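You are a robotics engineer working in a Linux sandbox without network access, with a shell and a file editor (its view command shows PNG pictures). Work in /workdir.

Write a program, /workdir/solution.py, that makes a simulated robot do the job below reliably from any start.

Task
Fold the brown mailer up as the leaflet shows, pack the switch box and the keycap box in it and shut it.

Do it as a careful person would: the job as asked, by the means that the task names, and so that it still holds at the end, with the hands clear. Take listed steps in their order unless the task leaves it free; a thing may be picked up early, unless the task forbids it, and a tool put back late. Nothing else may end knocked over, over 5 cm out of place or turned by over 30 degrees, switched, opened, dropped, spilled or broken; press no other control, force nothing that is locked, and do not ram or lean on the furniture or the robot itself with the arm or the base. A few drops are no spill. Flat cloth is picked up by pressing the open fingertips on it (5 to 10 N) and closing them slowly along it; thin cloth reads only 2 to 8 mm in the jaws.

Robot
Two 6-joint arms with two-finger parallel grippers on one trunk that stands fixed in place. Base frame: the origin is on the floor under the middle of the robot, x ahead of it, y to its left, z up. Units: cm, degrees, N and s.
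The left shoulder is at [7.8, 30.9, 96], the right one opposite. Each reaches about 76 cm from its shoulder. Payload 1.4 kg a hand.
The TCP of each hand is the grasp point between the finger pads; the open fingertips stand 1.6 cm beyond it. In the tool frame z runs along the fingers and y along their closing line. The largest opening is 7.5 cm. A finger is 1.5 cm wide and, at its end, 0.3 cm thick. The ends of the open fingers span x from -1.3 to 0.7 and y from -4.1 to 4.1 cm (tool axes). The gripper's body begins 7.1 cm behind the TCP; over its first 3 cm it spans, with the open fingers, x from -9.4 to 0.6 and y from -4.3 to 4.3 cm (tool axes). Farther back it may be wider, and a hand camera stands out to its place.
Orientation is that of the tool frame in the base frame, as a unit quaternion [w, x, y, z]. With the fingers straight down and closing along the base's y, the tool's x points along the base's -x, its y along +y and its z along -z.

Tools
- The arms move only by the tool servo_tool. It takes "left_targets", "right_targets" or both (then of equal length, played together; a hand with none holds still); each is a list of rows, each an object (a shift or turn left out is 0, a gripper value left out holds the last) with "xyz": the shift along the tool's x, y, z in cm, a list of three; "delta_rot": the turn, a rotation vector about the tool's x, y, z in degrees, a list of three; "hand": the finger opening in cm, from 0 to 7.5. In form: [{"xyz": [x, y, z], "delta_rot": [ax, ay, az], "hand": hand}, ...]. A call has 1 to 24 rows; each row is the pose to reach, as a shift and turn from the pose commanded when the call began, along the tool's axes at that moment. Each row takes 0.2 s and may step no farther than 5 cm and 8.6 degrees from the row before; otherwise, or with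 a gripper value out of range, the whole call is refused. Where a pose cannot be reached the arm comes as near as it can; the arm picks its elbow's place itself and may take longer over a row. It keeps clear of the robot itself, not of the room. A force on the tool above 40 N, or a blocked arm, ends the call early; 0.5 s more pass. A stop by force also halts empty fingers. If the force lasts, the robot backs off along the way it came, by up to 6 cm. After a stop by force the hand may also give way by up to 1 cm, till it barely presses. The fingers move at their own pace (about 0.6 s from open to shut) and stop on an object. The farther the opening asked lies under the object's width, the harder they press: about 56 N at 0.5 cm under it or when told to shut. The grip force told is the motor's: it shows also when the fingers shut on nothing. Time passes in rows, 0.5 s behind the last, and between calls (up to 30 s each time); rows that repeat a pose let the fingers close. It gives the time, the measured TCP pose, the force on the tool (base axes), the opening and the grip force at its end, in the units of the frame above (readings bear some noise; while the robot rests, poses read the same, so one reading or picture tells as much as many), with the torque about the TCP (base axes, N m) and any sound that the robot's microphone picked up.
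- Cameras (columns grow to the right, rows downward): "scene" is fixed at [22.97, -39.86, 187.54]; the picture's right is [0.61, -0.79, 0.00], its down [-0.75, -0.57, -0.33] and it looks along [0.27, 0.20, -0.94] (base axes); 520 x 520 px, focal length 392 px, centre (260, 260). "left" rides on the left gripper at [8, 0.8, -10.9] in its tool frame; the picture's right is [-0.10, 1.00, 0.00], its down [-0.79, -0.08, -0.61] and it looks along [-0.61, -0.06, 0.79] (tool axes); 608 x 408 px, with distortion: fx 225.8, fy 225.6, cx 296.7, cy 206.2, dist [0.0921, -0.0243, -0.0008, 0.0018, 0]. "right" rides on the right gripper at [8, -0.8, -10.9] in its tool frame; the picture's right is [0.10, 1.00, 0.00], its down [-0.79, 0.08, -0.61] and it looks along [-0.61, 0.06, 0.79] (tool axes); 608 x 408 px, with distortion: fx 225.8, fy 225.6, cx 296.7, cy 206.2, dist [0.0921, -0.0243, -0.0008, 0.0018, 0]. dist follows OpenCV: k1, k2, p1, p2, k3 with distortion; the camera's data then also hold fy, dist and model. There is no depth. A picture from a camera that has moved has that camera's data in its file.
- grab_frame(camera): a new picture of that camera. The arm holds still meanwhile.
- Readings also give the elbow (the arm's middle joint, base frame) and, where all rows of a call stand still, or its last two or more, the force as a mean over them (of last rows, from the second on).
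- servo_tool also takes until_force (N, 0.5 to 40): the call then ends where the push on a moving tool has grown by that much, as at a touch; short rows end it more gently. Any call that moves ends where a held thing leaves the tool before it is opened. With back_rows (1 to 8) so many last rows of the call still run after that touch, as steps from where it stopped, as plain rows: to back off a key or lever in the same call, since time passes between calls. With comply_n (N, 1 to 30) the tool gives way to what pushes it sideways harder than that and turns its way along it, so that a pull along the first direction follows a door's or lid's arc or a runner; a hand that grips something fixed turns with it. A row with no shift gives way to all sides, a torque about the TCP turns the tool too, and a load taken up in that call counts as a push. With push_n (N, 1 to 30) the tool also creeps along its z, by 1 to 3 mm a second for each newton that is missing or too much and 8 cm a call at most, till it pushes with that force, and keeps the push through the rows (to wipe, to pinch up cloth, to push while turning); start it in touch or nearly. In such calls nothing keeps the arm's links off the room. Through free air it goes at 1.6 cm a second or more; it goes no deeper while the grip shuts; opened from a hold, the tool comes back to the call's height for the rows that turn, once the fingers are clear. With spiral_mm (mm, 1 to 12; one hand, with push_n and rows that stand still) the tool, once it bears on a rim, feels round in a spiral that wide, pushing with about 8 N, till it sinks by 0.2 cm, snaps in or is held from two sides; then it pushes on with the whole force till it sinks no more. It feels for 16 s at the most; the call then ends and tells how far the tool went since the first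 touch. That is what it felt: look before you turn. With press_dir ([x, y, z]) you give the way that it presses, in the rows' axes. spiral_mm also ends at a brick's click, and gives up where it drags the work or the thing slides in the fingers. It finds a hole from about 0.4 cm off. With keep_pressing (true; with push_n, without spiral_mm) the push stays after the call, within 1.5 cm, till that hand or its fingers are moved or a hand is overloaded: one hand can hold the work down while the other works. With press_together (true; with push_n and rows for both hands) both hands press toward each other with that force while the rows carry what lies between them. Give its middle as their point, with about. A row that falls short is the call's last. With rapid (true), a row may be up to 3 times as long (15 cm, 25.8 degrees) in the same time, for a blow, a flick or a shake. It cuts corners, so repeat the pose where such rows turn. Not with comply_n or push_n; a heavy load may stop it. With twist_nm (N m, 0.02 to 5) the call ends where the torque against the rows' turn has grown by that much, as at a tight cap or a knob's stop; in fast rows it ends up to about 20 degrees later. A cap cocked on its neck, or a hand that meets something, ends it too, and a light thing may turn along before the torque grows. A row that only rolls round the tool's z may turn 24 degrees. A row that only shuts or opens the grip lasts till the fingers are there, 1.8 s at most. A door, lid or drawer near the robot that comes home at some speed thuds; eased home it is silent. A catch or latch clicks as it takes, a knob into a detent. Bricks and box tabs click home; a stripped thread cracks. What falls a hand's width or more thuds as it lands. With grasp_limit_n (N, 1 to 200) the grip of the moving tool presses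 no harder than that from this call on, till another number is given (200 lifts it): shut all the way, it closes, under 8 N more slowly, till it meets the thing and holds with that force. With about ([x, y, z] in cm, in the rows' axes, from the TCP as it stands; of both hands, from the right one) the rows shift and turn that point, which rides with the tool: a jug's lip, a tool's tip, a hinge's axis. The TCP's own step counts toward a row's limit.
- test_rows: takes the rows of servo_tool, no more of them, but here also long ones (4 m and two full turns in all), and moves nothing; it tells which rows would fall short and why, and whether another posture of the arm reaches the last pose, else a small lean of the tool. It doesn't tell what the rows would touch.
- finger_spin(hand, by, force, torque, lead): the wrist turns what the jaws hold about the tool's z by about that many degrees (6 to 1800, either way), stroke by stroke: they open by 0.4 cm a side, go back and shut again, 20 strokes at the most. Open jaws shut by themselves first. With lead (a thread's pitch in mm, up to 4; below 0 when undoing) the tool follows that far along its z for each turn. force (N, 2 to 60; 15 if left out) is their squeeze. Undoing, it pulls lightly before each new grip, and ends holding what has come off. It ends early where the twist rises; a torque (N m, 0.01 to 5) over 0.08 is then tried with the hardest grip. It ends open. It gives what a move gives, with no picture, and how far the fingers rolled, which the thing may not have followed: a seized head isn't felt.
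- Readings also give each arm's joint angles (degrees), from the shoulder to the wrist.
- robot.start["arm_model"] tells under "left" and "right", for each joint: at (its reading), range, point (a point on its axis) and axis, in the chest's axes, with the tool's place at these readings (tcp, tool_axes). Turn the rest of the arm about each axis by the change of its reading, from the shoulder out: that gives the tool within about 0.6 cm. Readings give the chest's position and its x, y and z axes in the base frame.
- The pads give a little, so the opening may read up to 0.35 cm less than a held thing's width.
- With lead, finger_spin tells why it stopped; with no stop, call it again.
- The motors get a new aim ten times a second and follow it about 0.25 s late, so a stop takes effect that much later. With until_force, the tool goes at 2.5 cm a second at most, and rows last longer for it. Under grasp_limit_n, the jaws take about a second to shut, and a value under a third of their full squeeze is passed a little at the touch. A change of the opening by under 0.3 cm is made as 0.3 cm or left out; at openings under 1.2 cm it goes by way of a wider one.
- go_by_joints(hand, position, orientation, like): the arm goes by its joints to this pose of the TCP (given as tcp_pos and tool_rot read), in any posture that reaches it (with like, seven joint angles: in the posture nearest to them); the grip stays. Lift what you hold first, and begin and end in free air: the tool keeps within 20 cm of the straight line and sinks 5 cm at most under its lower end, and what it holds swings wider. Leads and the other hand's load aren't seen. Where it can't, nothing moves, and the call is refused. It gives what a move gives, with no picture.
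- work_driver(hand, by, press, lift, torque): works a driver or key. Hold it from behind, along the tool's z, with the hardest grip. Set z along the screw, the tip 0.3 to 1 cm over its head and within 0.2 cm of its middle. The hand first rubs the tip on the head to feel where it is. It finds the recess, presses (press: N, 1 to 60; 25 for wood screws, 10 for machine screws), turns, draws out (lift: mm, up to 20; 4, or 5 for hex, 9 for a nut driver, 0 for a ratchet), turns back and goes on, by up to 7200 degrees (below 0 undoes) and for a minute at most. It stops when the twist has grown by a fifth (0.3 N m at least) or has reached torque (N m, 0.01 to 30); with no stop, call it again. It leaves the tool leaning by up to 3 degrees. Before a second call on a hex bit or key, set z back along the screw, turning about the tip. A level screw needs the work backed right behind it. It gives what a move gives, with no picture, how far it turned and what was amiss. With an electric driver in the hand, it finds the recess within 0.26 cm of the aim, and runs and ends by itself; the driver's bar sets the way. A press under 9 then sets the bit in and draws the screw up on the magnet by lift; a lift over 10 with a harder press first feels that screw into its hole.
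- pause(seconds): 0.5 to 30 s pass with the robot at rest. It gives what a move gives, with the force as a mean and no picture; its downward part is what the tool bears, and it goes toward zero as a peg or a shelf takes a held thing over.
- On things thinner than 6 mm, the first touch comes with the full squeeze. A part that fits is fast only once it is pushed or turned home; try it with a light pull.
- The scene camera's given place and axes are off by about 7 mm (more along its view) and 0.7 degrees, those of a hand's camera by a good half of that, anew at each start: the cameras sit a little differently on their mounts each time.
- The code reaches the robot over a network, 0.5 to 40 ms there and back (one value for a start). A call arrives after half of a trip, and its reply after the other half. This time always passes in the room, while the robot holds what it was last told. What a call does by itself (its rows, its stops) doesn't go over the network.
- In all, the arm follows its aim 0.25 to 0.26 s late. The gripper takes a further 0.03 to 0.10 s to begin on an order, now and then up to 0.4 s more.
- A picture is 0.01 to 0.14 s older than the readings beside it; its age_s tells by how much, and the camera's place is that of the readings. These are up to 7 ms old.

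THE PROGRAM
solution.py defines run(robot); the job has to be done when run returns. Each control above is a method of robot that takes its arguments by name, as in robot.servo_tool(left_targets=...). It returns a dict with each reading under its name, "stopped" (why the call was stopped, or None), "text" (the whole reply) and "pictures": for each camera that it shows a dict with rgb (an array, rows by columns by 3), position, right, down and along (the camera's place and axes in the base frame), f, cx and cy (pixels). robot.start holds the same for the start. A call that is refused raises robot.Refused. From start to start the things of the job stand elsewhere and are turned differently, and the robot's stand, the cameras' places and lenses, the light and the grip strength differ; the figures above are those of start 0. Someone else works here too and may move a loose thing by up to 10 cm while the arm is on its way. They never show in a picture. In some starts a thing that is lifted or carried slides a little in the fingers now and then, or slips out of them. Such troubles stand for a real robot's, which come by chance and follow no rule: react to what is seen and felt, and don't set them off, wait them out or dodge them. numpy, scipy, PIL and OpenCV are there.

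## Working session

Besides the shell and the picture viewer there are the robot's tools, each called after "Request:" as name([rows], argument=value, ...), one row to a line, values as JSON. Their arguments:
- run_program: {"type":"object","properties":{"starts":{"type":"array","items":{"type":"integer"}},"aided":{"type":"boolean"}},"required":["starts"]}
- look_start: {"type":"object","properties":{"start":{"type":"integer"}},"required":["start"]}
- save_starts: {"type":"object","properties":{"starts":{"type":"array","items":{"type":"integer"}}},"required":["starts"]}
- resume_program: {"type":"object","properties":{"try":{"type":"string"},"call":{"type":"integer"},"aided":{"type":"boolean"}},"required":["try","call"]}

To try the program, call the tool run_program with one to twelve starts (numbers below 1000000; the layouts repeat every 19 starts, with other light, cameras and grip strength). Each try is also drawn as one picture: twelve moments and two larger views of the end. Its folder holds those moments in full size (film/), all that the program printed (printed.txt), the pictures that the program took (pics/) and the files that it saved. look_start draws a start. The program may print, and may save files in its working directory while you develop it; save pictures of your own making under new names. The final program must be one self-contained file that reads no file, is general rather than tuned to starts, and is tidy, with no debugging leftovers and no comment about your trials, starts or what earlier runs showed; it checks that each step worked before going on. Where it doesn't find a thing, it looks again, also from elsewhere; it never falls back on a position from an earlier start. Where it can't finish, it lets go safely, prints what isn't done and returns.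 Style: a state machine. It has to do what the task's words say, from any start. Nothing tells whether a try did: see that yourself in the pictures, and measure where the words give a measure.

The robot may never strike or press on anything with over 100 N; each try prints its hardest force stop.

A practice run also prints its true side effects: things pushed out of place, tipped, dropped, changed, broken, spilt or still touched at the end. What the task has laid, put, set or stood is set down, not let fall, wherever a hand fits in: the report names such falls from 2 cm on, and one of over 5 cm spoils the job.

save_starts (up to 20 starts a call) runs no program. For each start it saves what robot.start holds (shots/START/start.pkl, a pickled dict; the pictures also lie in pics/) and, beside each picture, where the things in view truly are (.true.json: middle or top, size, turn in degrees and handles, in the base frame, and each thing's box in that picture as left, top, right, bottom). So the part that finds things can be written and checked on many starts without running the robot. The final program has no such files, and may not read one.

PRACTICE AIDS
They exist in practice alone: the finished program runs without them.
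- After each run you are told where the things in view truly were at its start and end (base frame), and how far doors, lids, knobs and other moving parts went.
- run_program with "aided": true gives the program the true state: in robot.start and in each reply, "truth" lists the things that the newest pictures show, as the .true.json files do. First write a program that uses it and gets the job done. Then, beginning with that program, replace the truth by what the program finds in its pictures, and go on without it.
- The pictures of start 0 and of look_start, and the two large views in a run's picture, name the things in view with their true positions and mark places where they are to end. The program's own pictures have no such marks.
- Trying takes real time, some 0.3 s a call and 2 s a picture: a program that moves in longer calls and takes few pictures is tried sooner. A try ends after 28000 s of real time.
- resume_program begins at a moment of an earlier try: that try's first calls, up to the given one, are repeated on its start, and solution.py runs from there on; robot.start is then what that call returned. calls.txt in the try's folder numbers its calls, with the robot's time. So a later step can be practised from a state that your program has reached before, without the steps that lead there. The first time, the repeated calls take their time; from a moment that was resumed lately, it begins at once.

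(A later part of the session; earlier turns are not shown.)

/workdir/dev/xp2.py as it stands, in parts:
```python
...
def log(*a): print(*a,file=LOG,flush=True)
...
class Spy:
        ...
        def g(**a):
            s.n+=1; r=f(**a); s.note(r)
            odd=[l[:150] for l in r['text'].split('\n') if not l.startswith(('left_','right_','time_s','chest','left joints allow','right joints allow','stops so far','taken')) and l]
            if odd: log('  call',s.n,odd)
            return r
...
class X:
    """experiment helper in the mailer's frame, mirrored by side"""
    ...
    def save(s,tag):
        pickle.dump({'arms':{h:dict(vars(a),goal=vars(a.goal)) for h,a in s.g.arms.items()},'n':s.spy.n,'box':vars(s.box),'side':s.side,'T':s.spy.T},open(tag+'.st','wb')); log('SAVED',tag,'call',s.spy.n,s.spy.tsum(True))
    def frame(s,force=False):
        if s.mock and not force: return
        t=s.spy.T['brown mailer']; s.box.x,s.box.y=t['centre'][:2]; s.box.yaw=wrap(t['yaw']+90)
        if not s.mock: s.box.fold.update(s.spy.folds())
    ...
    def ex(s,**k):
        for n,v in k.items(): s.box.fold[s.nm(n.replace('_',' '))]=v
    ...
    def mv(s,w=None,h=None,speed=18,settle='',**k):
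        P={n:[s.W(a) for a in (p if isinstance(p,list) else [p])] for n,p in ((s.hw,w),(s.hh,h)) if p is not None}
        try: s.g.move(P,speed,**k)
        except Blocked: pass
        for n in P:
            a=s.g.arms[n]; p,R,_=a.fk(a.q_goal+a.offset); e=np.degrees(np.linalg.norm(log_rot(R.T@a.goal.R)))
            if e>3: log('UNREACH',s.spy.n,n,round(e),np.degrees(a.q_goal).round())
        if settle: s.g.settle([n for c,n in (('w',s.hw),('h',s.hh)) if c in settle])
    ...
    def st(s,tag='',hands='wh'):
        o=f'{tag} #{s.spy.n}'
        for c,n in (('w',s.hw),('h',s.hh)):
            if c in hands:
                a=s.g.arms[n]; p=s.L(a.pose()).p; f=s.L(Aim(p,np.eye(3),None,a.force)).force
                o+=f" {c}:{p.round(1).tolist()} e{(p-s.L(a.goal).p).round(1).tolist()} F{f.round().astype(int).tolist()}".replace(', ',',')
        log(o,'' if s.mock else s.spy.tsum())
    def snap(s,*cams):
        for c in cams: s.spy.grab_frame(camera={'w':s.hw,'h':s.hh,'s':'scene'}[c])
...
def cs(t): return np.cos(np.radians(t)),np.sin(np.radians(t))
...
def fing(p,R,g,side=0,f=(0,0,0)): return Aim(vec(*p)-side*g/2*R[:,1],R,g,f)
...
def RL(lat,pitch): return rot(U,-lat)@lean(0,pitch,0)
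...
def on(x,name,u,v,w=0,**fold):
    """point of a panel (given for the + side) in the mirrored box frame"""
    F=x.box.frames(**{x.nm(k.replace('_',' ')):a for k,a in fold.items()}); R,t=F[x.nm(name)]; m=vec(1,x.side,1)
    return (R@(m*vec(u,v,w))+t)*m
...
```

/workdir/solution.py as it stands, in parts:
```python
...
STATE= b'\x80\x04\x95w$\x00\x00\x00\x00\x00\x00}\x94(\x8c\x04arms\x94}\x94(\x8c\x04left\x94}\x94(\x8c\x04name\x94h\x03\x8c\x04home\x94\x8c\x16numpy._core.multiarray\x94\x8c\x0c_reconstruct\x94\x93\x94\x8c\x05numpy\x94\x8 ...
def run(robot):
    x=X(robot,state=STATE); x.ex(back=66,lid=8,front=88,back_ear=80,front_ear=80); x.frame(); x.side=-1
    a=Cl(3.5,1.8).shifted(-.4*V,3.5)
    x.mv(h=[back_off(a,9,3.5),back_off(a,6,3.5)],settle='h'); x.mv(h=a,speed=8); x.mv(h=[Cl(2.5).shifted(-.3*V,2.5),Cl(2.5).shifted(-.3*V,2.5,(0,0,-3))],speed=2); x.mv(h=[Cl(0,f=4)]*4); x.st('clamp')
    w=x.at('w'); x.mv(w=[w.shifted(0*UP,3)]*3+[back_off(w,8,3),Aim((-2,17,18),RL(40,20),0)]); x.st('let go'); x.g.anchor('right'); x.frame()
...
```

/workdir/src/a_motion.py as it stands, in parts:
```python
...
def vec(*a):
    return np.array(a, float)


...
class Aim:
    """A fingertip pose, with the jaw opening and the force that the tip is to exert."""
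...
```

```bash
cd /workdir && dev/see 8 4 60 .7 | cut -c1-200
```

```text
clamp #167 w:[-5.4,4.4,2.4] e[0.0,-0.0,0.1] F[-1,2,1] h:[0.5,-8.7,0.5] e[-0.2,-0.2,0.0] F[-4,-3,6] M45.2,-0.1,0.2 -1 B=67 be+=90 F=88 fe+=90 L=8
let go #168 w:[-2.0,16.9,18.0] e[-0.0,-0.1,0.0] F[6,0,0] h:[0.5,-8.7,0.5] e[-0.2,-0.2,0.0] F[-4,-3,6] M45.3,-0.1,0.1 -1
at ear #170 w:[7.5,11.8,2.1] e[0.1,0.1,0.1] F[0,0,1] M45.3,-0.1,0.1 -1
e30 #171 w:[5.5,12.0,2.9] e[0.4,0.2,-0.1] F[6,2,-2] M45.0,0.0,0.3 -3 t1 be+=92 be-=18 fe+=92
e60 #172 w:[4.4,11.4,3.4] e[0.6,0.6,-0.2] F[6,1,-2] M45.0,0.0,0.2 -3 t1 be-=37
e90 #173 w:[3.5,9.8,3.8] e[0.4,0.7,-0.1] F[6,0,-4] M45.0,0.0,0.2 -3 be-=73
e120 #174 w:[3.2,8.0,3.4] e[-0.0,0.6,-0.4] F[4,1,-3] M45.0,0.0,0.2 -3 be-=108
e152 #175 w:[4.0,6.1,3.1] e[-0.2,0.3,-0.3] F[-6,4,2] M45.1,0.0,0.1 -3 be-=148
back #179 w:[3.2,9.7,3.9] e[0.0,-0.0,0.1] F[-6,1,1] M45.1,0.0,0.1 -2 be-=83
off #180 w:[0.3,15.5,8.6] e[-0.2,0.1,-0.3] F[5,0,-2] M45.1,0.0,0.1 -2 be-=79
  call 181 ["right hand out of reach, approached as far as the arm can: row 8 (row 8: the arm would meet the robot's body; short by 2.6 cm and 1.0 degrees)"]
  call 182 ["right hand out of reach, approached as far as the arm can: row 1 (row 1: the arm would meet the robot's body; short by 1.8 cm and 0.0 degrees)"]
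at ear #182 w:[-12.6,12.9,9.1] e[0.0,0.0,0.0] F[3,-1,-2] M45.1,0.0,0.1 -2
  call 183 ["right hand out of reach, approached as far as the arm can: row 1 (row 1: the arm would meet the robot's body; short by 1.1 cm and 0.0 degrees)"]
e30 #183 w:[-12.6,12.9,9.1] e[0.0,0.0,0.0] F[2,-2,0] M45.1,0.0,0.1 -2
  call 184 ["right hand out of reach, approached as far as the arm can: row 1 (row 1: the arm would meet the robot's body; short by 0.7 cm and 0.0 degrees)"]
e60 #184 w:[-12.6,13.0,8.9] e[0.0,0.0,0.0] F[-1,1,2] M45.1,0.0,0.1 -2
e90 #185 w:[-1.9,9.4,2.8] e[-0.1,0.3,-0.1] F[-4,2,1] M45.1,0.0,0.2 -2 fe-=79
e120 #186 w:[-1.7,7.9,2.6] e[0.3,0.5,-0.2] F[-4,2,2] M45.2,0.0,0.2 -2 fe-=109
e155 #187 w:[-2.4,6.3,2.7] e[0.8,0.6,-0.1] F[-1,3,0] M45.1,0.1,0.2 -3 fe-=134
back #191 w:[-1.9,9.7,2.8] e[0.1,0.0,-0.1] F[3,-2,-3] M45.1,0.1,0.2 -3 fe-=73
off #192 w:[-6.1,12.3,9.0] e[0.1,-0.1,-0.1] F[4,-3,-2] M45.1,0.1,0.2 -3
SAVED g call 192 M45.1,0.1,0.2 -3 B=67 be+=92 be-=79 F=88 fe+=93 fe-=71 L=8
pushed back #197 w:[5.1,4.9,16.8] e[1.2,0.2,0.5] F[9,0,0] h:[0.6,-8.7,0.5] e[-0.1,-0.2,0.0] F[1,3,5] M44.9,-0.2,0.2 -5 B=87 be+=79 T=3 F=84 fe+=79 L=12
clamped #199 w:[5.1,4.8,16.8] e[1.2,0.2,0.5] F[6,0,-1] h:[0.6,-8.5,0.5] e[-0.1,0.0,0.1] F[1,0,3] M45.0,-0.1,0.2 -4 be+=89 fe+=90
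0.23 58.9
off #200 w:[2.1,22.0,14.2] e[0.1,0.0,0.2] F[-3,-2,1] h:[0.6,-8.5,0.5] e[-0.1,0.0,0.1] F[0,1,2] M45.0,-0.1,0.1 -4 L=9
SAVED h call 200 M45.0,-0.1,0.1 -4 B=87 be+=90 be-=79 T=2 F=84 fe+=90 fe-=71 L=9
tilted #204 h:[0.6,-8.7,2.2] e[-0.1,0.0,0.0] F[1,1,-3] M44.9,0.0,2.9 -4 t8
under #208 w:[0.1,19.0,1.1] e[0.1,-0.2,-0.2] F[4,1,-2] h:[0.6,-8.7,2.3] e[-0.1,0.1,0.1] F[0,0,-3] M45.0,-0.1,3.0 -4 t8
lowered #209 w:[0.1,19.0,1.1] e[0.1,-0.2,-0.2] F[4,2,-2] h:[0.7,-8.6,0.5] e[0.0,-0.1,0.1] F[-3,-2,4] M45.1,0.1,0.2 -5 t1 be+=91 fe+=92 i-=6 o-=11 t-=6
o45 #210 w:[-0.3,17.1,6.7] e[0.4,0.4,-0.4] F[4,0,-4] M44.9,0.3,0.2 -7 fe+=93 i-=14 o-=27 t-=16
o90 #211 w:[-0.4,9.8,10.8] e[0.3,0.4,0.1] F[1,1,0] M44.9,0.3,0.1 -7 be-=86 fe-=85 i-=9 o-=67 t-=30
SAVED i call 211 M44.9,0.3,0.1 -7 B=87 be+=93 be-=86 T=2 F=84 fe+=93 fe-=85 i-=9 L=9 o-=67 t-=30
p60 #213 w:[-0.0,5.6,9.5] e[0.7,0.3,0.6] F[0,2,1] M44.9,0.3,0.1 -7 be-=90 fe-=90 o-=90 t-=35
p90 #215 w:[0.0,6.4,7.3] e[0.7,-0.7,1.1] F[-1,1,4] M44.9,0.3,0.1 -7 i-=11 o-=89 t-=65
p120 #217 w:[-0.0,6.4,5.2] e[0.7,-1.0,1.0] F[-3,3,2] M44.9,0.3,0.1 -7 i-=14 o-=86 t-=91
p150 #219 w:[0.5,6.7,4.2] e[1.2,-1.6,1.5] F[-2,2,3] M44.9,0.3,0.1 -7 i-=34 t-=88
p180 #221 w:[0.6,7.7,3.6] e[1.3,-1.4,1.7] F[0,-3,4] M45.0,0.3,0.1 -7 i-=60 o-=90 t-=93
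squeezed #223 w:[0.5,7.7,3.6] e[1.2,-0.8,1.6] F[-3,5,6] M45.0,0.3,0.1 -6 i-=77 t-=86
1.55
open #225 w:[0.5,7.6,3.8] e[1.2,-0.9,1.4] F[2,0,0] M45.0,0.3,0.1 -6 i-=60 o-=87 t-=81
SAVED j call 225 M45.0,0.3,0.1 -6 B=87 be+=93 be-=89 T=2 F=84 fe+=93 fe-=89 i-=60 L=9 o-=87 t-=81
```

```bash
cd /workdir && cat >> dev/xp2.py <<'EOF'
def Sd(x,o,ph=0,out=0,u=-.7):
    t=o+ph; r=np.interp(t,[90,180,250],[4,4.3,4.7])
    lat=np.interp(t,[0,40,90,180,240],[48,45,30,10,0]); pit=np.interp(t,[0,40,90,130],[5,12,30,38]); g=np.interp(t,[150,180,215,255],[0,5.5,5.5,3.2])
    off=np.interp(t,[0,40,150,180,230],[.8,.45,.35,.1,0]); f=np.interp(t,[0,20,90,105],[0,1.2,1.5,3])
    p=on(x,'inner',u,15.32+r,-off,outer=o,top=min(.8*ph,88),inner=ph-min(.8*ph,88))+out*V
    return fing(p,RL(lat,pit),g,-1,f*vec(0,-cs(t)[1],cs(t)[0]))
def roll(x):
    for ps in ((20,40,60),(75,90),(105,120),(135,150),(162,)):
        x.ex(top=ps[-1]/2,inner=ps[-1]/2); x.mv(w=[Sd(x,90,p) for p in ps],speed=4); x.snap('h'); x.st(f'p{ps[-1]}','w')
    R=RL(0,38); x.mv(w=[Aim((-.7,8.3,1.3),R,2.6,(0,0,-2))]*2); x.snap('h'); x.st('down','w')
    x.mv(w=[Aim((-.7,8.5,1.3),R,0)]*5); x.snap('h'); x.st('squeezed','w'); log(x.g.arms[x.hw].gap)
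    x.mv(w=[Aim((-.7,8.5,1.6),R,4)]*4); x.snap('h'); x.st('open','w'); x.save('j')
EOF
cat > dev/f9.py <<'EOF'
def run(robot):
    x=X(robot,state=STATE); x.frame(); roll(x)
EOF
dev/mk f9 runs/041_start18/i.st
```

```text
p60 #213|p90 #215|CLOSE 216 {rf:fe-: 0.7}|p120 #217|CLOSE 218 {rf:fe-: 0.4}|p150 #219|p162 #221|CLOSE 222 {rf:F: 0.9, rf:i-: 0.7}|down #223|CLOSE 224 {rf:o-: 0.4, rf:t-: 0.3, rf:i-: 0.4}|squeezed #225|0.0|open #227|
```

Request:
resume_program(try="041_start18", call=211, aided=true)

```text
start 18: the program ran to its end; ended at 657 s after 16 calls; force stops 0; side effects: mailer is still touched; mailer left front ear is still touched; mailer left back ear is still touched; mailer right inner is still touched; mailer left side is still touched; picture: runs/042_start18/film.png
truly, at the start (base frame, cm): brown mailer middle [46.7, -5.1, 74.1], turned -65.0 degrees; switch box middle [43.2, 23.0, 74.8], turned 169.0 degrees; brown mailer inside top [47.1, -4.9, 74.3], turned -65.0 degrees; keycap box middle [44.4, -28.8, 74.8], turned -149.0 degrees; screen spray middle [44.0, 45.6, 79.5], turned -90.0 degrees; air blower middle [43.5, 52.3, 79.8], turned -90.0 degrees; red lens brush middle [43.0, 58.8, 78.8], turned -90.0 degrees; putty pot middle [52.5, 48.3, 76.9], turned -90.0 degrees; folded teal t-shirt middle [56.4, -52.6, 76.9], turned -89.0 degrees; lens fluid bottle middle [53.0, 55.3, 77.4], turned -90.0 degrees; folded black t-shirt middle [58.1, -52.1, 74.9], turned -91.0 degrees; cleaning caddy middle [53.3, 52.8, 75.2], turned -90.0 degrees; brown mailer left inner wall middle [39.2, 11.3, 74.1], turned to -0.0 degrees (shut 90.0, open 0.0); brown mailer left wall top middle [40.5, 8.5, 74.1], turned to -0.0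 degrees (shut 90.0, open 0.0); brown mailer right front ear middle [44.1, -18.2, 74.1], turned to -0.0 degrees (shut 90.0, open 0.0)
truly, at the end (base frame, cm): brown mailer middle [45.9, 0.0, 74.1], turned -91.0 degrees; switch box middle [38.0, 25.3, 74.8], turned 146.0 degrees; keycap box middle [43.8, -29.1, 74.8], turned -144.0 degrees; brown mailer right inner wall middle [45.7, -6.8, 80.0], turned to 8.2 degrees (shut 90.0, open 0.0); brown mailer left front ear middle [42.8, 8.6, 77.1], turned to 88.5 degrees (shut 90.0, open 0.0); brown mailer left back ear middle [49.1, 8.5, 77.0], turned to 89.1 degrees (shut 90.0, open 0.0); brown mailer left outer wall middle [46.1, 11.7, 74.2], turned to 0.0 degrees (shut 90.0, open 0.0); brown mailer right wall top middle [45.7, -10.0, 79.8], turned to 94.7 degrees (shut 90.0, open 0.0); brown mailer right back ear middle [48.7, -8.7, 77.0], turned to 87.6 degrees (shut 90.0, open 0.0); brown mailer right outer wall middle [45.7, -9.6, 77.0], turned to 75.2 degrees (shut 90.0, open 0.0); brown mailer right lid wing middle [50.5, -9.9, 84.9], turned to 0.9 degrees (shut 90.0, open 0.0); brown mailer right front ear middle [42.5, -7.9, 77.1], turned to 103.3 degrees (shut 90.0, open 0.0); brown mailer left wall top middle [46.2, 15.0, 74.2], turned to 0.8 degrees (shut 90.0, open 0.0); brown mailer lid middle [50.8, -0.1, 84.9], turned to 8.7 degrees (shut 90.0, open 0.0); brown mailer back wall middle [51.1, -0.1, 77.1], turned to 87.2 degrees (shut 90.0, open 0.0); brown mailer left inner wall middle [46.2, 18.1, 74.2], turned to 0.6 degrees (shut 90.0, open 0.0)
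truly, parts that move: brown mailer left inner wall turns from 90 (shut) to 0 (open) degrees: -0 at the start, -0 to 0.6 on the way, 0.6 at the end; brown mailer left wall top turns from 90 (shut) to 0 (open) degrees: -0 at the start, -0 to 0.8 on the way, 0.8 at the end; brown mailer right front ear turns from 90 (shut) to 0 (open) degrees: -0 at the start, -1 to 133.9 on the way, 103.3 at the end; brown mailer front wall turns from 90 (shut) to 0 (open) degrees: 87.9 at the start, 84.1 to 87.9 on the way, 84.3 at the end; brown mailer right outer wall turns from 90 (shut) to 0 (open) degrees: 0.8 at the start, 0.2 to 90.4 on the way, 75.2 at the end; brown mailer left front ear turns from 90 (shut) to 0 (open) degrees: 79.5 at the start, 79.4 to 93.4 on the way, 88.5 at the end; brown mailer right wall top turns from 90 (shut) to 0 (open) degrees: -0.2 at the start, -0.2 to 94.8 on the way, 94.7 at the end; brown mailer left outer wall turns from 90 (shut) to 0 (open) degrees: -0.1 at the start, -0.2 to 5.9 on the way, 0 at the end
```

```bash
cd /workdir && dev/see 8 4 60 .7 | cut -c1-200
```

```text
p60 #213 w:[-0.9,4.3,8.9] e[-0.2,-0.6,0.0] F[-2,5,2] M44.9,0.3,0.1 -7 B=87 be+=93 be-=90 T=2 F=84 fe+=93 fe-=90 i-=12 L=9 o-=90 t-=49
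p90 #215 w:[-0.8,5.7,6.9] e[-0.1,-0.9,1.0] F[-2,0,10] M44.9,0.3,0.1 -7 be-=87 fe-=86 i-=10 o-=70 t-=94
p120 #217 w:[0.0,5.8,6.4] e[0.7,-1.1,2.8] F[-10,3,15] M45.4,0.2,0.1 -4 be+=91 fe+=91
p150 #219 w:[0.7,6.6,6.0] e[1.4,-1.2,4.0] F[-11,3,19] M45.8,0.0,0.2 -1 be+=89 fe+=89
p162 #221 w:[3.1,6.5,6.1] e[3.8,-1.7,4.6] F[-1,-1,13] M45.9,0.0,0.2 -1
down #223 w:[3.6,5.7,6.2] e[4.3,-2.6,4.9] F[0,1,12] M45.9,0.0,0.1 -1 fe-=98 i-=12 o-=73 t-=93
squeezed #225 w:[3.4,5.7,6.2] e[4.1,-2.8,4.9] F[2,-3,6] M45.9,0.0,0.1 -1 fe-=104 i-=14 o-=76 t-=91
0.0
open #227 w:[3.3,5.8,6.4] e[4.0,-2.7,4.8] F[1,-1,8] M45.9,0.0,0.1 -1 i-=8 t-=95
SAVED j call 227 M45.9,0.0,0.1 -1 B=87 be+=89 be-=88 T=2 F=84 fe+=88 fe-=103 i-=8 L=9 o-=75 t-=95
```

```bash
cd /workdir && cat >> dev/xp2.py <<'EOF'
def Sd(x,o,ph=0,out=0,u=-.7):
    t=o+ph; r=np.interp(t,[90,130,200,227,247],[3.8,3.2,3.2,4,5.1])
    lat=np.interp(t,[0,40,90,180,220],[48,45,30,5,0]); pit=np.interp(t,[0,40,90,130],[5,12,30,38]); g=np.interp(t,[135,175,215,247],[0,7,7,4])
    off=np.interp(t,[0,40,150,180,230],[.8,.45,.35,.1,0]); f=np.interp(t,[0,20,90,105,200,247],[0,1.2,1.5,2.8,3.2,2.5])
    p=on(x,'inner',u,15.32+r,-off,outer=o,top=min(.8*ph,88),inner=ph-min(.8*ph,88))+out*V
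    return fing(p,RL(lat,pit),g,-1,f*vec(0,-cs(t)[1],cs(t)[0]))
def roll(x):
    for ps in ((20,40,60),(75,90),(105,120),(137,),(147,157)):
        x.ex(top=ps[-1]/2,inner=ps[-1]/2); x.mv(w=[Sd(x,90,p) for p in ps],speed=4); x.snap('h'); x.st(f'p{ps[-1]}','w')
    R=RL(0,38)
    x.mv(w=[Aim((-.7,8.4,1.2),R,2.2)]*2+[Aim((-.7,8.5,1.2),R,0)]*5); x.snap('h'); x.st('squeezed','w'); log(x.g.arms[x.hw].gap)
    x.mv(w=[Aim((-.7,8.5,1.6),R,4)]*4); x.snap('h'); x.st('open','w'); x.save('j')
EOF
dev/mk f9 runs/041_start18/i.st
```

```text
p60 #213|p90 #215|p120 #217|p137 #219|CLOSE 220 {rf:F: 0.9, rf:fe-: 0.4}|p157 #221|CLOSE 222 {rf:o-: 0.4, rf:t-: 0.4, rf:i-: 0.4}|squeezed #223|0.0|open #225|
```

Request:
resume_program(try="041_start18", call=211, aided=true)

```text
start 18: the program ran to its end; ended at 655 s after 14 calls; force stops 0; side effects: mailer is still touched; mailer left front ear is still touched; mailer left back ear is still touched; mailer right inner is still touched; picture: runs/043_start18/film.png
truly, at the start (base frame, cm): brown mailer middle [46.7, -5.1, 74.1], turned -65.0 degrees; switch box middle [43.2, 23.0, 74.8], turned 169.0 degrees; brown mailer inside top [47.1, -4.9, 74.3], turned -65.0 degrees; keycap box middle [44.4, -28.8, 74.8], turned -149.0 degrees; screen spray middle [44.0, 45.6, 79.5], turned -90.0 degrees; air blower middle [43.5, 52.3, 79.8], turned -90.0 degrees; red lens brush middle [43.0, 58.8, 78.8], turned -90.0 degrees; putty pot middle [52.5, 48.3, 76.9], turned -90.0 degrees; folded teal t-shirt middle [56.4, -52.6, 76.9], turned -89.0 degrees; lens fluid bottle middle [53.0, 55.3, 77.4], turned -90.0 degrees; folded black t-shirt middle [58.1, -52.1, 74.9], turned -91.0 degrees; cleaning caddy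 middle [53.3, 52.8, 75.2], turned -90.0 degrees; brown mailer left inner wall middle [39.2, 11.3, 74.1], turned to -0.0 degrees (shut 90.0, open 0.0); brown mailer left wall top middle [40.5, 8.5, 74.1], turned to -0.0 degrees (shut 90.0, open 0.0); brown mailer right front ear middle [44.1, -18.2, 74.1], turned to -0.0 degrees (shut 90.0, open 0.0)
truly, at the end (base frame, cm): brown mailer middle [44.9, 0.2, 74.1], turned -97.0 degrees; switch box middle [38.0, 25.3, 74.8], turned 146.0 degrees; keycap box middle [43.8, -29.1, 74.8], turned -144.0 degrees; brown mailer right outer wall middle [43.9, -8.7, 77.1], turned to 88.1 degrees (shut 90.0, open 0.0); brown mailer right inner wall middle [44.1, -7.0, 77.7], turned to 89.9 degrees (shut 90.0, open 0.0); brown mailer right front ear middle [40.8, -7.9, 77.1], turned to 89.1 degrees (shut 90.0, open 0.0); brown mailer right wall top middle [43.9, -8.5, 80.1], turned to 67.7 degrees (shut 90.0, open 0.0); brown mailer left front ear middle [42.7, 8.8, 77.1], turned to 93.2 degrees (shut 90.0, open 0.0); brown mailer left back ear middle [48.9, 8.1, 77.0], turned to 92.6 degrees (shut 90.0, open 0.0); brown mailer left outer wall middle [46.3, 11.8, 74.2], turned to 0.9 degrees (shut 90.0, open 0.0); brown mailer left wall top middle [46.6, 15.0, 74.2], turned to 0.8 degrees (shut 90.0, open 0.0); brown mailer front wall middle [39.5, 0.8, 77.0], turned to 84.2 degrees (shut 90.0, open 0.0); brown mailer back wall middle [50.2, -0.4, 77.1], turned to 87.1 degrees (shut 90.0, open 0.0); brown mailer left inner wall middle [47.0, 18.2, 74.4], turned to 0.6 degrees (shut 90.0, open 0.0); brown mailer right lid wing middle [48.7, -10.1, 84.9], turned to 0.9 degrees (shut 90.0, open 0.0); brown mailer left lid wing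 middle [50.9, 9.3, 84.9], turned to 0.3 degrees (shut 90.0, open 0.0)
truly, parts that move: brown mailer left inner wall turns from 90 (shut) to 0 (open) degrees: -0 at the start, -0 to 0.6 on the way, 0.6 at the end; brown mailer left wall top turns from 90 (shut) to 0 (open) degrees: -0 at the start, -0 to 0.8 on the way, 0.8 at the end; brown mailer right front ear turns from 90 (shut) to 0 (open) degrees: -0 at the start, -0 to 89.8 on the way, 89.1 at the end; brown mailer right inner wall turns from 90 (shut) to 0 (open) degrees: 9 at the start, 9 to 110.5 on the way, 89.9 at the end; brown mailer left front ear turns from 90 (shut) to 0 (open) degrees: 93.3 at the start, 93.2 to 93.5 on the way, 93.2 at the end; brown mailer left back ear turns from 90 (shut) to 0 (open) degrees: 92.6 at the start, 92.6 to 92.7 on the way, 92.6 at the end; brown mailer left outer wall turns from 90 (shut) to 0 (open) degrees: 0.9 at the start, 0.9 to 0.9 on the way, 0.9 at the end; brown mailer right lid wing turns from 90 (shut) to 0 (open) degrees: 0.9 at the start, 0.9 to 0.9 on the way, 0.9 at the end
```

```bash
cd /workdir && dev/see 8 4 60 .7 | cut -c1-200
```

```text
p60 #213 w:[-0.7,6.2,8.5] e[-0.0,-0.9,0.4] F[-2,3,2] M44.9,0.3,0.1 -7 B=87 be+=93 be-=90 T=2 F=84 fe+=93 fe-=90 i-=12 L=9 o-=90 t-=47
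p90 #215 w:[-0.8,8.0,5.8] e[-0.1,-0.4,-0.3] F[-1,2,3] M44.9,0.3,0.1 -7 be-=88 fe-=88 o-=79 t-=90
p120 #217 w:[-0.8,8.3,4.4] e[-0.1,-0.2,0.1] F[-3,2,5] M44.9,0.3,0.1 -7 i-=60 o-=82 t-=64
p137 #219 w:[-0.1,7.9,3.6] e[0.6,-0.3,0.5] F[-2,2,4] M44.9,0.3,0.1 -7 i-=74 o-=85 t-=60
p157 #221 w:[-0.6,8.7,1.2] e[0.1,0.6,-0.1] F[-1,1,4] M44.9,0.2,0.1 -7 fe-=89 i-=76 o-=89 t-=88
squeezed #223 w:[-0.4,8.6,1.3] e[0.3,0.1,0.1] F[1,-2,0] M44.9,0.2,0.1 -7 i-=110 t-=70
0.86
open #225 w:[-0.4,8.1,1.8] e[0.3,-0.4,0.2] F[1,0,-2] M44.9,0.2,0.1 -7 i-=90 t-=68
SAVED j call 225 M44.9,0.2,0.1 -7 B=87 be+=93 be-=89 T=2 F=84 fe+=93 fe-=89 i-=90 L=9 o-=88 t-=68
```

```bash
cd /workdir; ls; ls dev src runs | head -150; cat src/a_motion.py
```

```text
dev
pics
runs
shots
solution.py
src
start0
tmp
dev:
base.py
e1.py
e2.py
e3.py
e4.py
e5.py
e6.py
e7.py
e8.py
f1.py
f2.py
f3.py
f4.py
f5.py
f6.py
f7.py
f8.py
f9.py
g1.py
g2.py
hand.py
kin.py
kinc.py
mk
mock.py
mock2.py
model0.py
mont.py
plan.py
see
xp.py
xp2.py

runs:
002_start18
003_start18
004_start18
005_start18
006_start18
007_start18
008_start18
009_start18
010_start18
011_start18
012_start18
013_start18
014_start18
015_start18
016_start18
017_start18
018_start18
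019_start18
020_start18
021_start18
022_start18
023_start18
024_start18
025_start18
026_start14
026_start18
026_start6
027_start18
028_start18
029_start18
030_start18
031_start18
032_start18
033_start18
034_start18
035_start18
036_start18
037_start18
038_start18
039_start18
040_start18
041_start18
042_start18
043_start18

src:
a_motion.py
b_model.py
import numpy as np
import cv2

HANDS = ("left", "right")
UP = np.array([0.0, 0.0, 1.0])
TIP = 1.4            # from the TCP to the fingertips, cm


# ---------------------------------------------------------------- geometry

def vec(*a):
    return np.array(a, float)


def unit(v):
    v = np.asarray(v, float)
    return v / np.linalg.norm(v)


def exp_rot(v):
    return cv2.Rodrigues(np.asarray(v, float))[0]


def log_rot(R):
    w = 0.5 * vec(R[2, 1] - R[1, 2], R[0, 2] - R[2, 0], R[1, 0] - R[0, 1])
    s, c = np.linalg.norm(w), 0.5 * (np.trace(R) - 1)
    if s < 1e-5:
        return w if c > 0 else cv2.Rodrigues(R)[0].ravel()
    return w * np.arctan2(s, c) / s


def rot(axis, deg):
    return exp_rot(unit(axis) * np.radians(deg))


def square(R):
    u, _, vt = np.linalg.svd(R)
    return u @ vt


def quat_matrix(q):
    w, x, y, z = unit(q)
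    return np.array([[1 - 2 * (y * y + z * z), 2 * (x * y - w * z), 2 * (x * z + w * y)],
                     [2 * (x * y + w * z), 1 - 2 * (x * x + z * z), 2 * (y * z - w * x)],
                     [2 * (x * z - w * y), 2 * (y * z + w * x), 1 - 2 * (x * x + y * y)]])


def heading(deg):
    return vec(np.cos(np.radians(deg)), np.sin(np.radians(deg)), 0)


def wrap(deg):
    return (deg + 180) % 360 - 180


def lean(toward, deg, yaw):
    """Tool axes: upright with the camera looking along yaw, then the fingers swung by deg toward a heading."""
    upright = np.column_stack([-heading(yaw), heading(yaw + 90), -UP])
    return rot(heading(toward - 90), deg) @ upright


class Aim:
    """A fingertip pose, with the jaw opening and the force that the tip is to exert."""

    def __init__(self, p, R, grip=None, force=(0, 0, 0)):
        self.p, self.R, self.grip, self.force = np.array(p, float), R, grip, np.array(force, float)

    def toward(self, other, s):
        R = self.R @ exp_rot(s * log_rot(self.R.T @ other.R))
        return Aim(self.p + s * (other.p - self.p), R, other.grip, self.force + s * (other.force - self.force))

    def shifted(self, d, grip=None, force=(0, 0, 0)):
        return Aim(self.p + d, self.R, grip, force)


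# ---------------------------------------------------------------- arms

class Blocked(Exception):
    """A move ended early."""


class Arm:
    """One arm: kinematics, calibration, and aims that make up for the joints' friction and softness."""

    PLAY = np.radians([0.26, 0.12, 0.55, 0.45, 0.42, 0.38])     # lag of a moving joint behind its aim
    SAG = np.radians([0, 0.27, -0.1, 0, 0, 0])
    STIFFNESS = vec(80, 80, 80, 10, 10, 10) * 100               # N cm / rad
    JOINTS = [0, 1, 3, 4, 5, 6]

    def __init__(self, name, start):
        model, k = start["arm_model"][name], self.JOINTS
        chest = np.array(start["chest position"], float)
        self.name = name
        self.home = np.radians(model["at"])[k]
        self.limits = np.radians(model["range"])[k]
        self.points = np.array(model["point"])[k] + chest
        self.axes = np.array([unit(a) for a in np.array(model["axis"])[k]])
        self.R0 = square(np.array(model["tool_axes"]).T)
        self.p0 = np.array(model["tcp"]) + chest + TIP * self.R0[:, 2]
        self.offset = np.zeros(6)        # true joint angles less the read ones
        self.read(start)
        self.resync()

    def fk(self, q):
        """Fingertip place, tool axes and Jacobian."""
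        R, t, points, axes = np.eye(3), np.zeros(3), np.empty((6, 3)), np.empty((6, 3))
        for i in range(6):
            points[i], axes[i] = R @ self.points[i] + t, R @ self.axes[i]
            r = exp_rot(self.axes[i] * (q[i] - self.home[i]))
            t, R = t + R @ (self.points[i] - r @ self.points[i]), R @ r
        p = R @ self.p0 + t
        return p, R @ self.R0, np.vstack([np.cross(axes, p - points).T, axes.T])

    def ik(self, p, R, q, margin=0.0):
        """Joint angles nearest to a pose, and what is left of the error; the tip's place goes before its axes."""
        weight = vec(1, 1, 1, 6, 6, 6)
        low, high = self.limits[:, 0] + margin, self.limits[:, 1] - margin
        low[2] += 3 * margin
        for _ in range(40):
            here, axes, J = self.fk(q)
            e, J = weight * np.r_[p - here, log_rot(R @ axes.T)], weight[:, None] * J
            step = np.linalg.solve(J.T @ J + 0.3 * np.eye(6), J.T @ e)
            free = ~((q <= low) & (step < 0) | (q >= high) & (step > 0))
            if not free.all():
                J = J * free
                step = np.linalg.solve(J.T @ J + 0.3 * np.eye(6), J.T @ e)
            q = np.clip(q + step * min(1.0, 0.4 / (np.abs(step).max() + 1e-12)), low, high)
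            if np.abs(step).max() < 1e-4:
                break
        return q, np.linalg.norm(e)

    def read(self, reply):
        n = self.name
        R = quat_matrix(reply[n + "_tool_rot"])
        self.reading = (np.array(reply[n + "_tcp_pos"], float), R)
        self.q = self.ik(self.reading[0] + TIP * R[:, 2], R, np.radians(reply[n + "_joint angles"])[self.JOINTS], -0.05)[0]
        self.gap = reply[n + "_finger_gap"]
        self.force = np.array(reply[n + "_ft_force"], float)

    def pose(self):
        """Where the fingertips truly are."""
        return Aim(*self.fk(self.q + self.offset)[:2])

    def resync(self):
        self.sent = self.reading
        self.goal, self.q_goal = self.pose(), self.q.copy()
        self.lead, self.nudge = np.zeros(6), np.zeros(6)
        self.anchored = False            # whether the servo's own aim is known exactly

    def command(self, aim):
        """The TCP pose to send so that the fingertips get to aim."""
        q = self.ik(aim.p, aim.R, self.q_goal + self.offset, np.radians(5))[0] - self.offset
        step = q - self.q_goal
        self.lead = np.clip(self.lead + 6 * step / np.radians(0.5), -1, 1)
        self.nudge *= np.exp(-np.abs(step) / np.radians(2))
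        self.goal, self.q_goal = aim, q
        _, R, J = self.fk(q)
        shoulder = vec(0, 1, 0, 0, 0, 0) * np.radians(abs(J[2, 1] - np.cross(J[3:, 1], 13 * R[:, 2])[2]))
        q = q + self.lead * (self.PLAY + 0.019 * shoulder) + self.SAG - 0.01 * shoulder
        q = q + self.nudge + J[:3].T @ aim.force / self.STIFFNESS
        p, R, _ = self.fk(np.clip(q, self.limits[:, 0] + 0.03, self.limits[:, 1] - 0.03))
        return p - TIP * R[:, 2], R

    def miss(self):
        return self.fk(self.q_goal + self.offset)[0] - self.pose().p

    def correct(self):
        """Lean each joint's aim toward what is left of its error."""
        e = self.q_goal - self.q
        off = np.abs(e) > np.radians(0.1)
        self.nudge = np.clip(self.nudge + 0.8 * e * (off & (self.lead * np.sign(e) > 0.7)), -0.05, 0.05)
        self.lead = np.where(off, np.sign(e), self.lead)


class Rig:
    """Both arms, moved along paths of fingertip aims."""

    def __init__(self, robot):
        self.robot, self.reply = robot, robot.start
        self.arms = {h: Arm(h, robot.start) for h in HANDS}

    def take(self, reply):
        self.reply = reply
        for arm in self.arms.values():
            arm.read(reply)

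    def move(self, paths, speed=18.0, **options):
        """Play the hands' paths together, point by point; speed in cm/s."""
        paths = {h: p if isinstance(p, list) else [p] for h, p in paths.items()}
        rows = {h: [] for h in paths}
        for k in range(max(map(len, paths.values()))):
            legs = {h: (self.arms[h].goal, p[min(k, len(p) - 1)]) for h, p in paths.items()}
            count = max(max(np.linalg.norm(b.p - a.p) / (0.2 * speed), np.linalg.norm(log_rot(a.R.T @ b.R)) / 0.11,
                            np.linalg.norm(b.force - a.force) / 2.0, 1) for a, b in legs.values())
            count = int(np.ceil(count - 1e-6))
            for i in range(1, count + 1):
                for h, (a, b) in legs.items():
                    rows[h].append((*self.arms[h].command(a.toward(b, i / count)), b.grip))
        self.send(rows, options)

    def send(self, rows, options):
        rows = self.subdivide(rows)
        for first in range(0, len(next(iter(rows.values()))), 24):
            targets = {}
            for h, line in rows.items():
                p0, R0 = self.arms[h].sent
                targets[h + "_targets"] = [
                    {"xyz": (R0.T @ (p - p0)).tolist(), "delta_rot": np.degrees(log_rot(R0.T @ R)).tolist(),
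                     **({} if grip is None else {"hand": float(grip)})} for p, R, grip in line[first:first + 24]]
                self.arms[h].sent = line[first:first + 24][-1][:2]
            self.take(self.robot.servo_tool(**targets, **options))
            if self.reply["stopped"] or "out of reach" in self.reply["text"]:
                for h in rows:
                    self.arms[h].resync()
                raise Blocked(self.reply["stopped"] or
                              next(line for line in self.reply["text"].split("\n") if "out of reach" in line))

    def subdivide(self, rows):
        """Split the rows that step farther than the servo allows."""
        last = {h: Aim(*self.arms[h].sent) for h in rows}
        out = {h: [] for h in rows}
        for step in zip(*rows.values()):
            aims = {h: Aim(*row) for h, row in zip(rows, step)}
            count = int(1 + max(max(np.linalg.norm(a.p - last[h].p) / 4.7, np.linalg.norm(log_rot(last[h].R.T @ a.R)) / 0.14)
                                for h, a in aims.items()))
            for h, a in aims.items():
                out[h] += [(b.p, b.R, b.grip) for b in (last[h].toward(a, (i + 1) / count) for i in range(count))]
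            last = aims
        return out

    def settle(self, hands, within=0.15, tries=3):
        """Bring the hands onto their aims by what the readings tell."""
        for _ in range(tries):
            off = [self.arms[h] for h in hands if np.linalg.norm(self.arms[h].miss()) > within]
            if not off:
                break
            for arm in off:
                arm.correct()
            self.move({arm.name: arm.goal for arm in off})

    def anchor(self, hand):
        """In free air, give the servo an absolute aim; rows count from it."""
        arm = self.arms[hand]
        if not arm.anchored:
            arm.resync()
            self.take(self.robot.go_by_joints(hand=hand, position=self.reply[hand + "_tcp_pos"],
                                              orientation=self.reply[hand + "_tool_rot"],
                                              like=self.reply[hand + "_joint angles"]))
            arm.anchored = True
```

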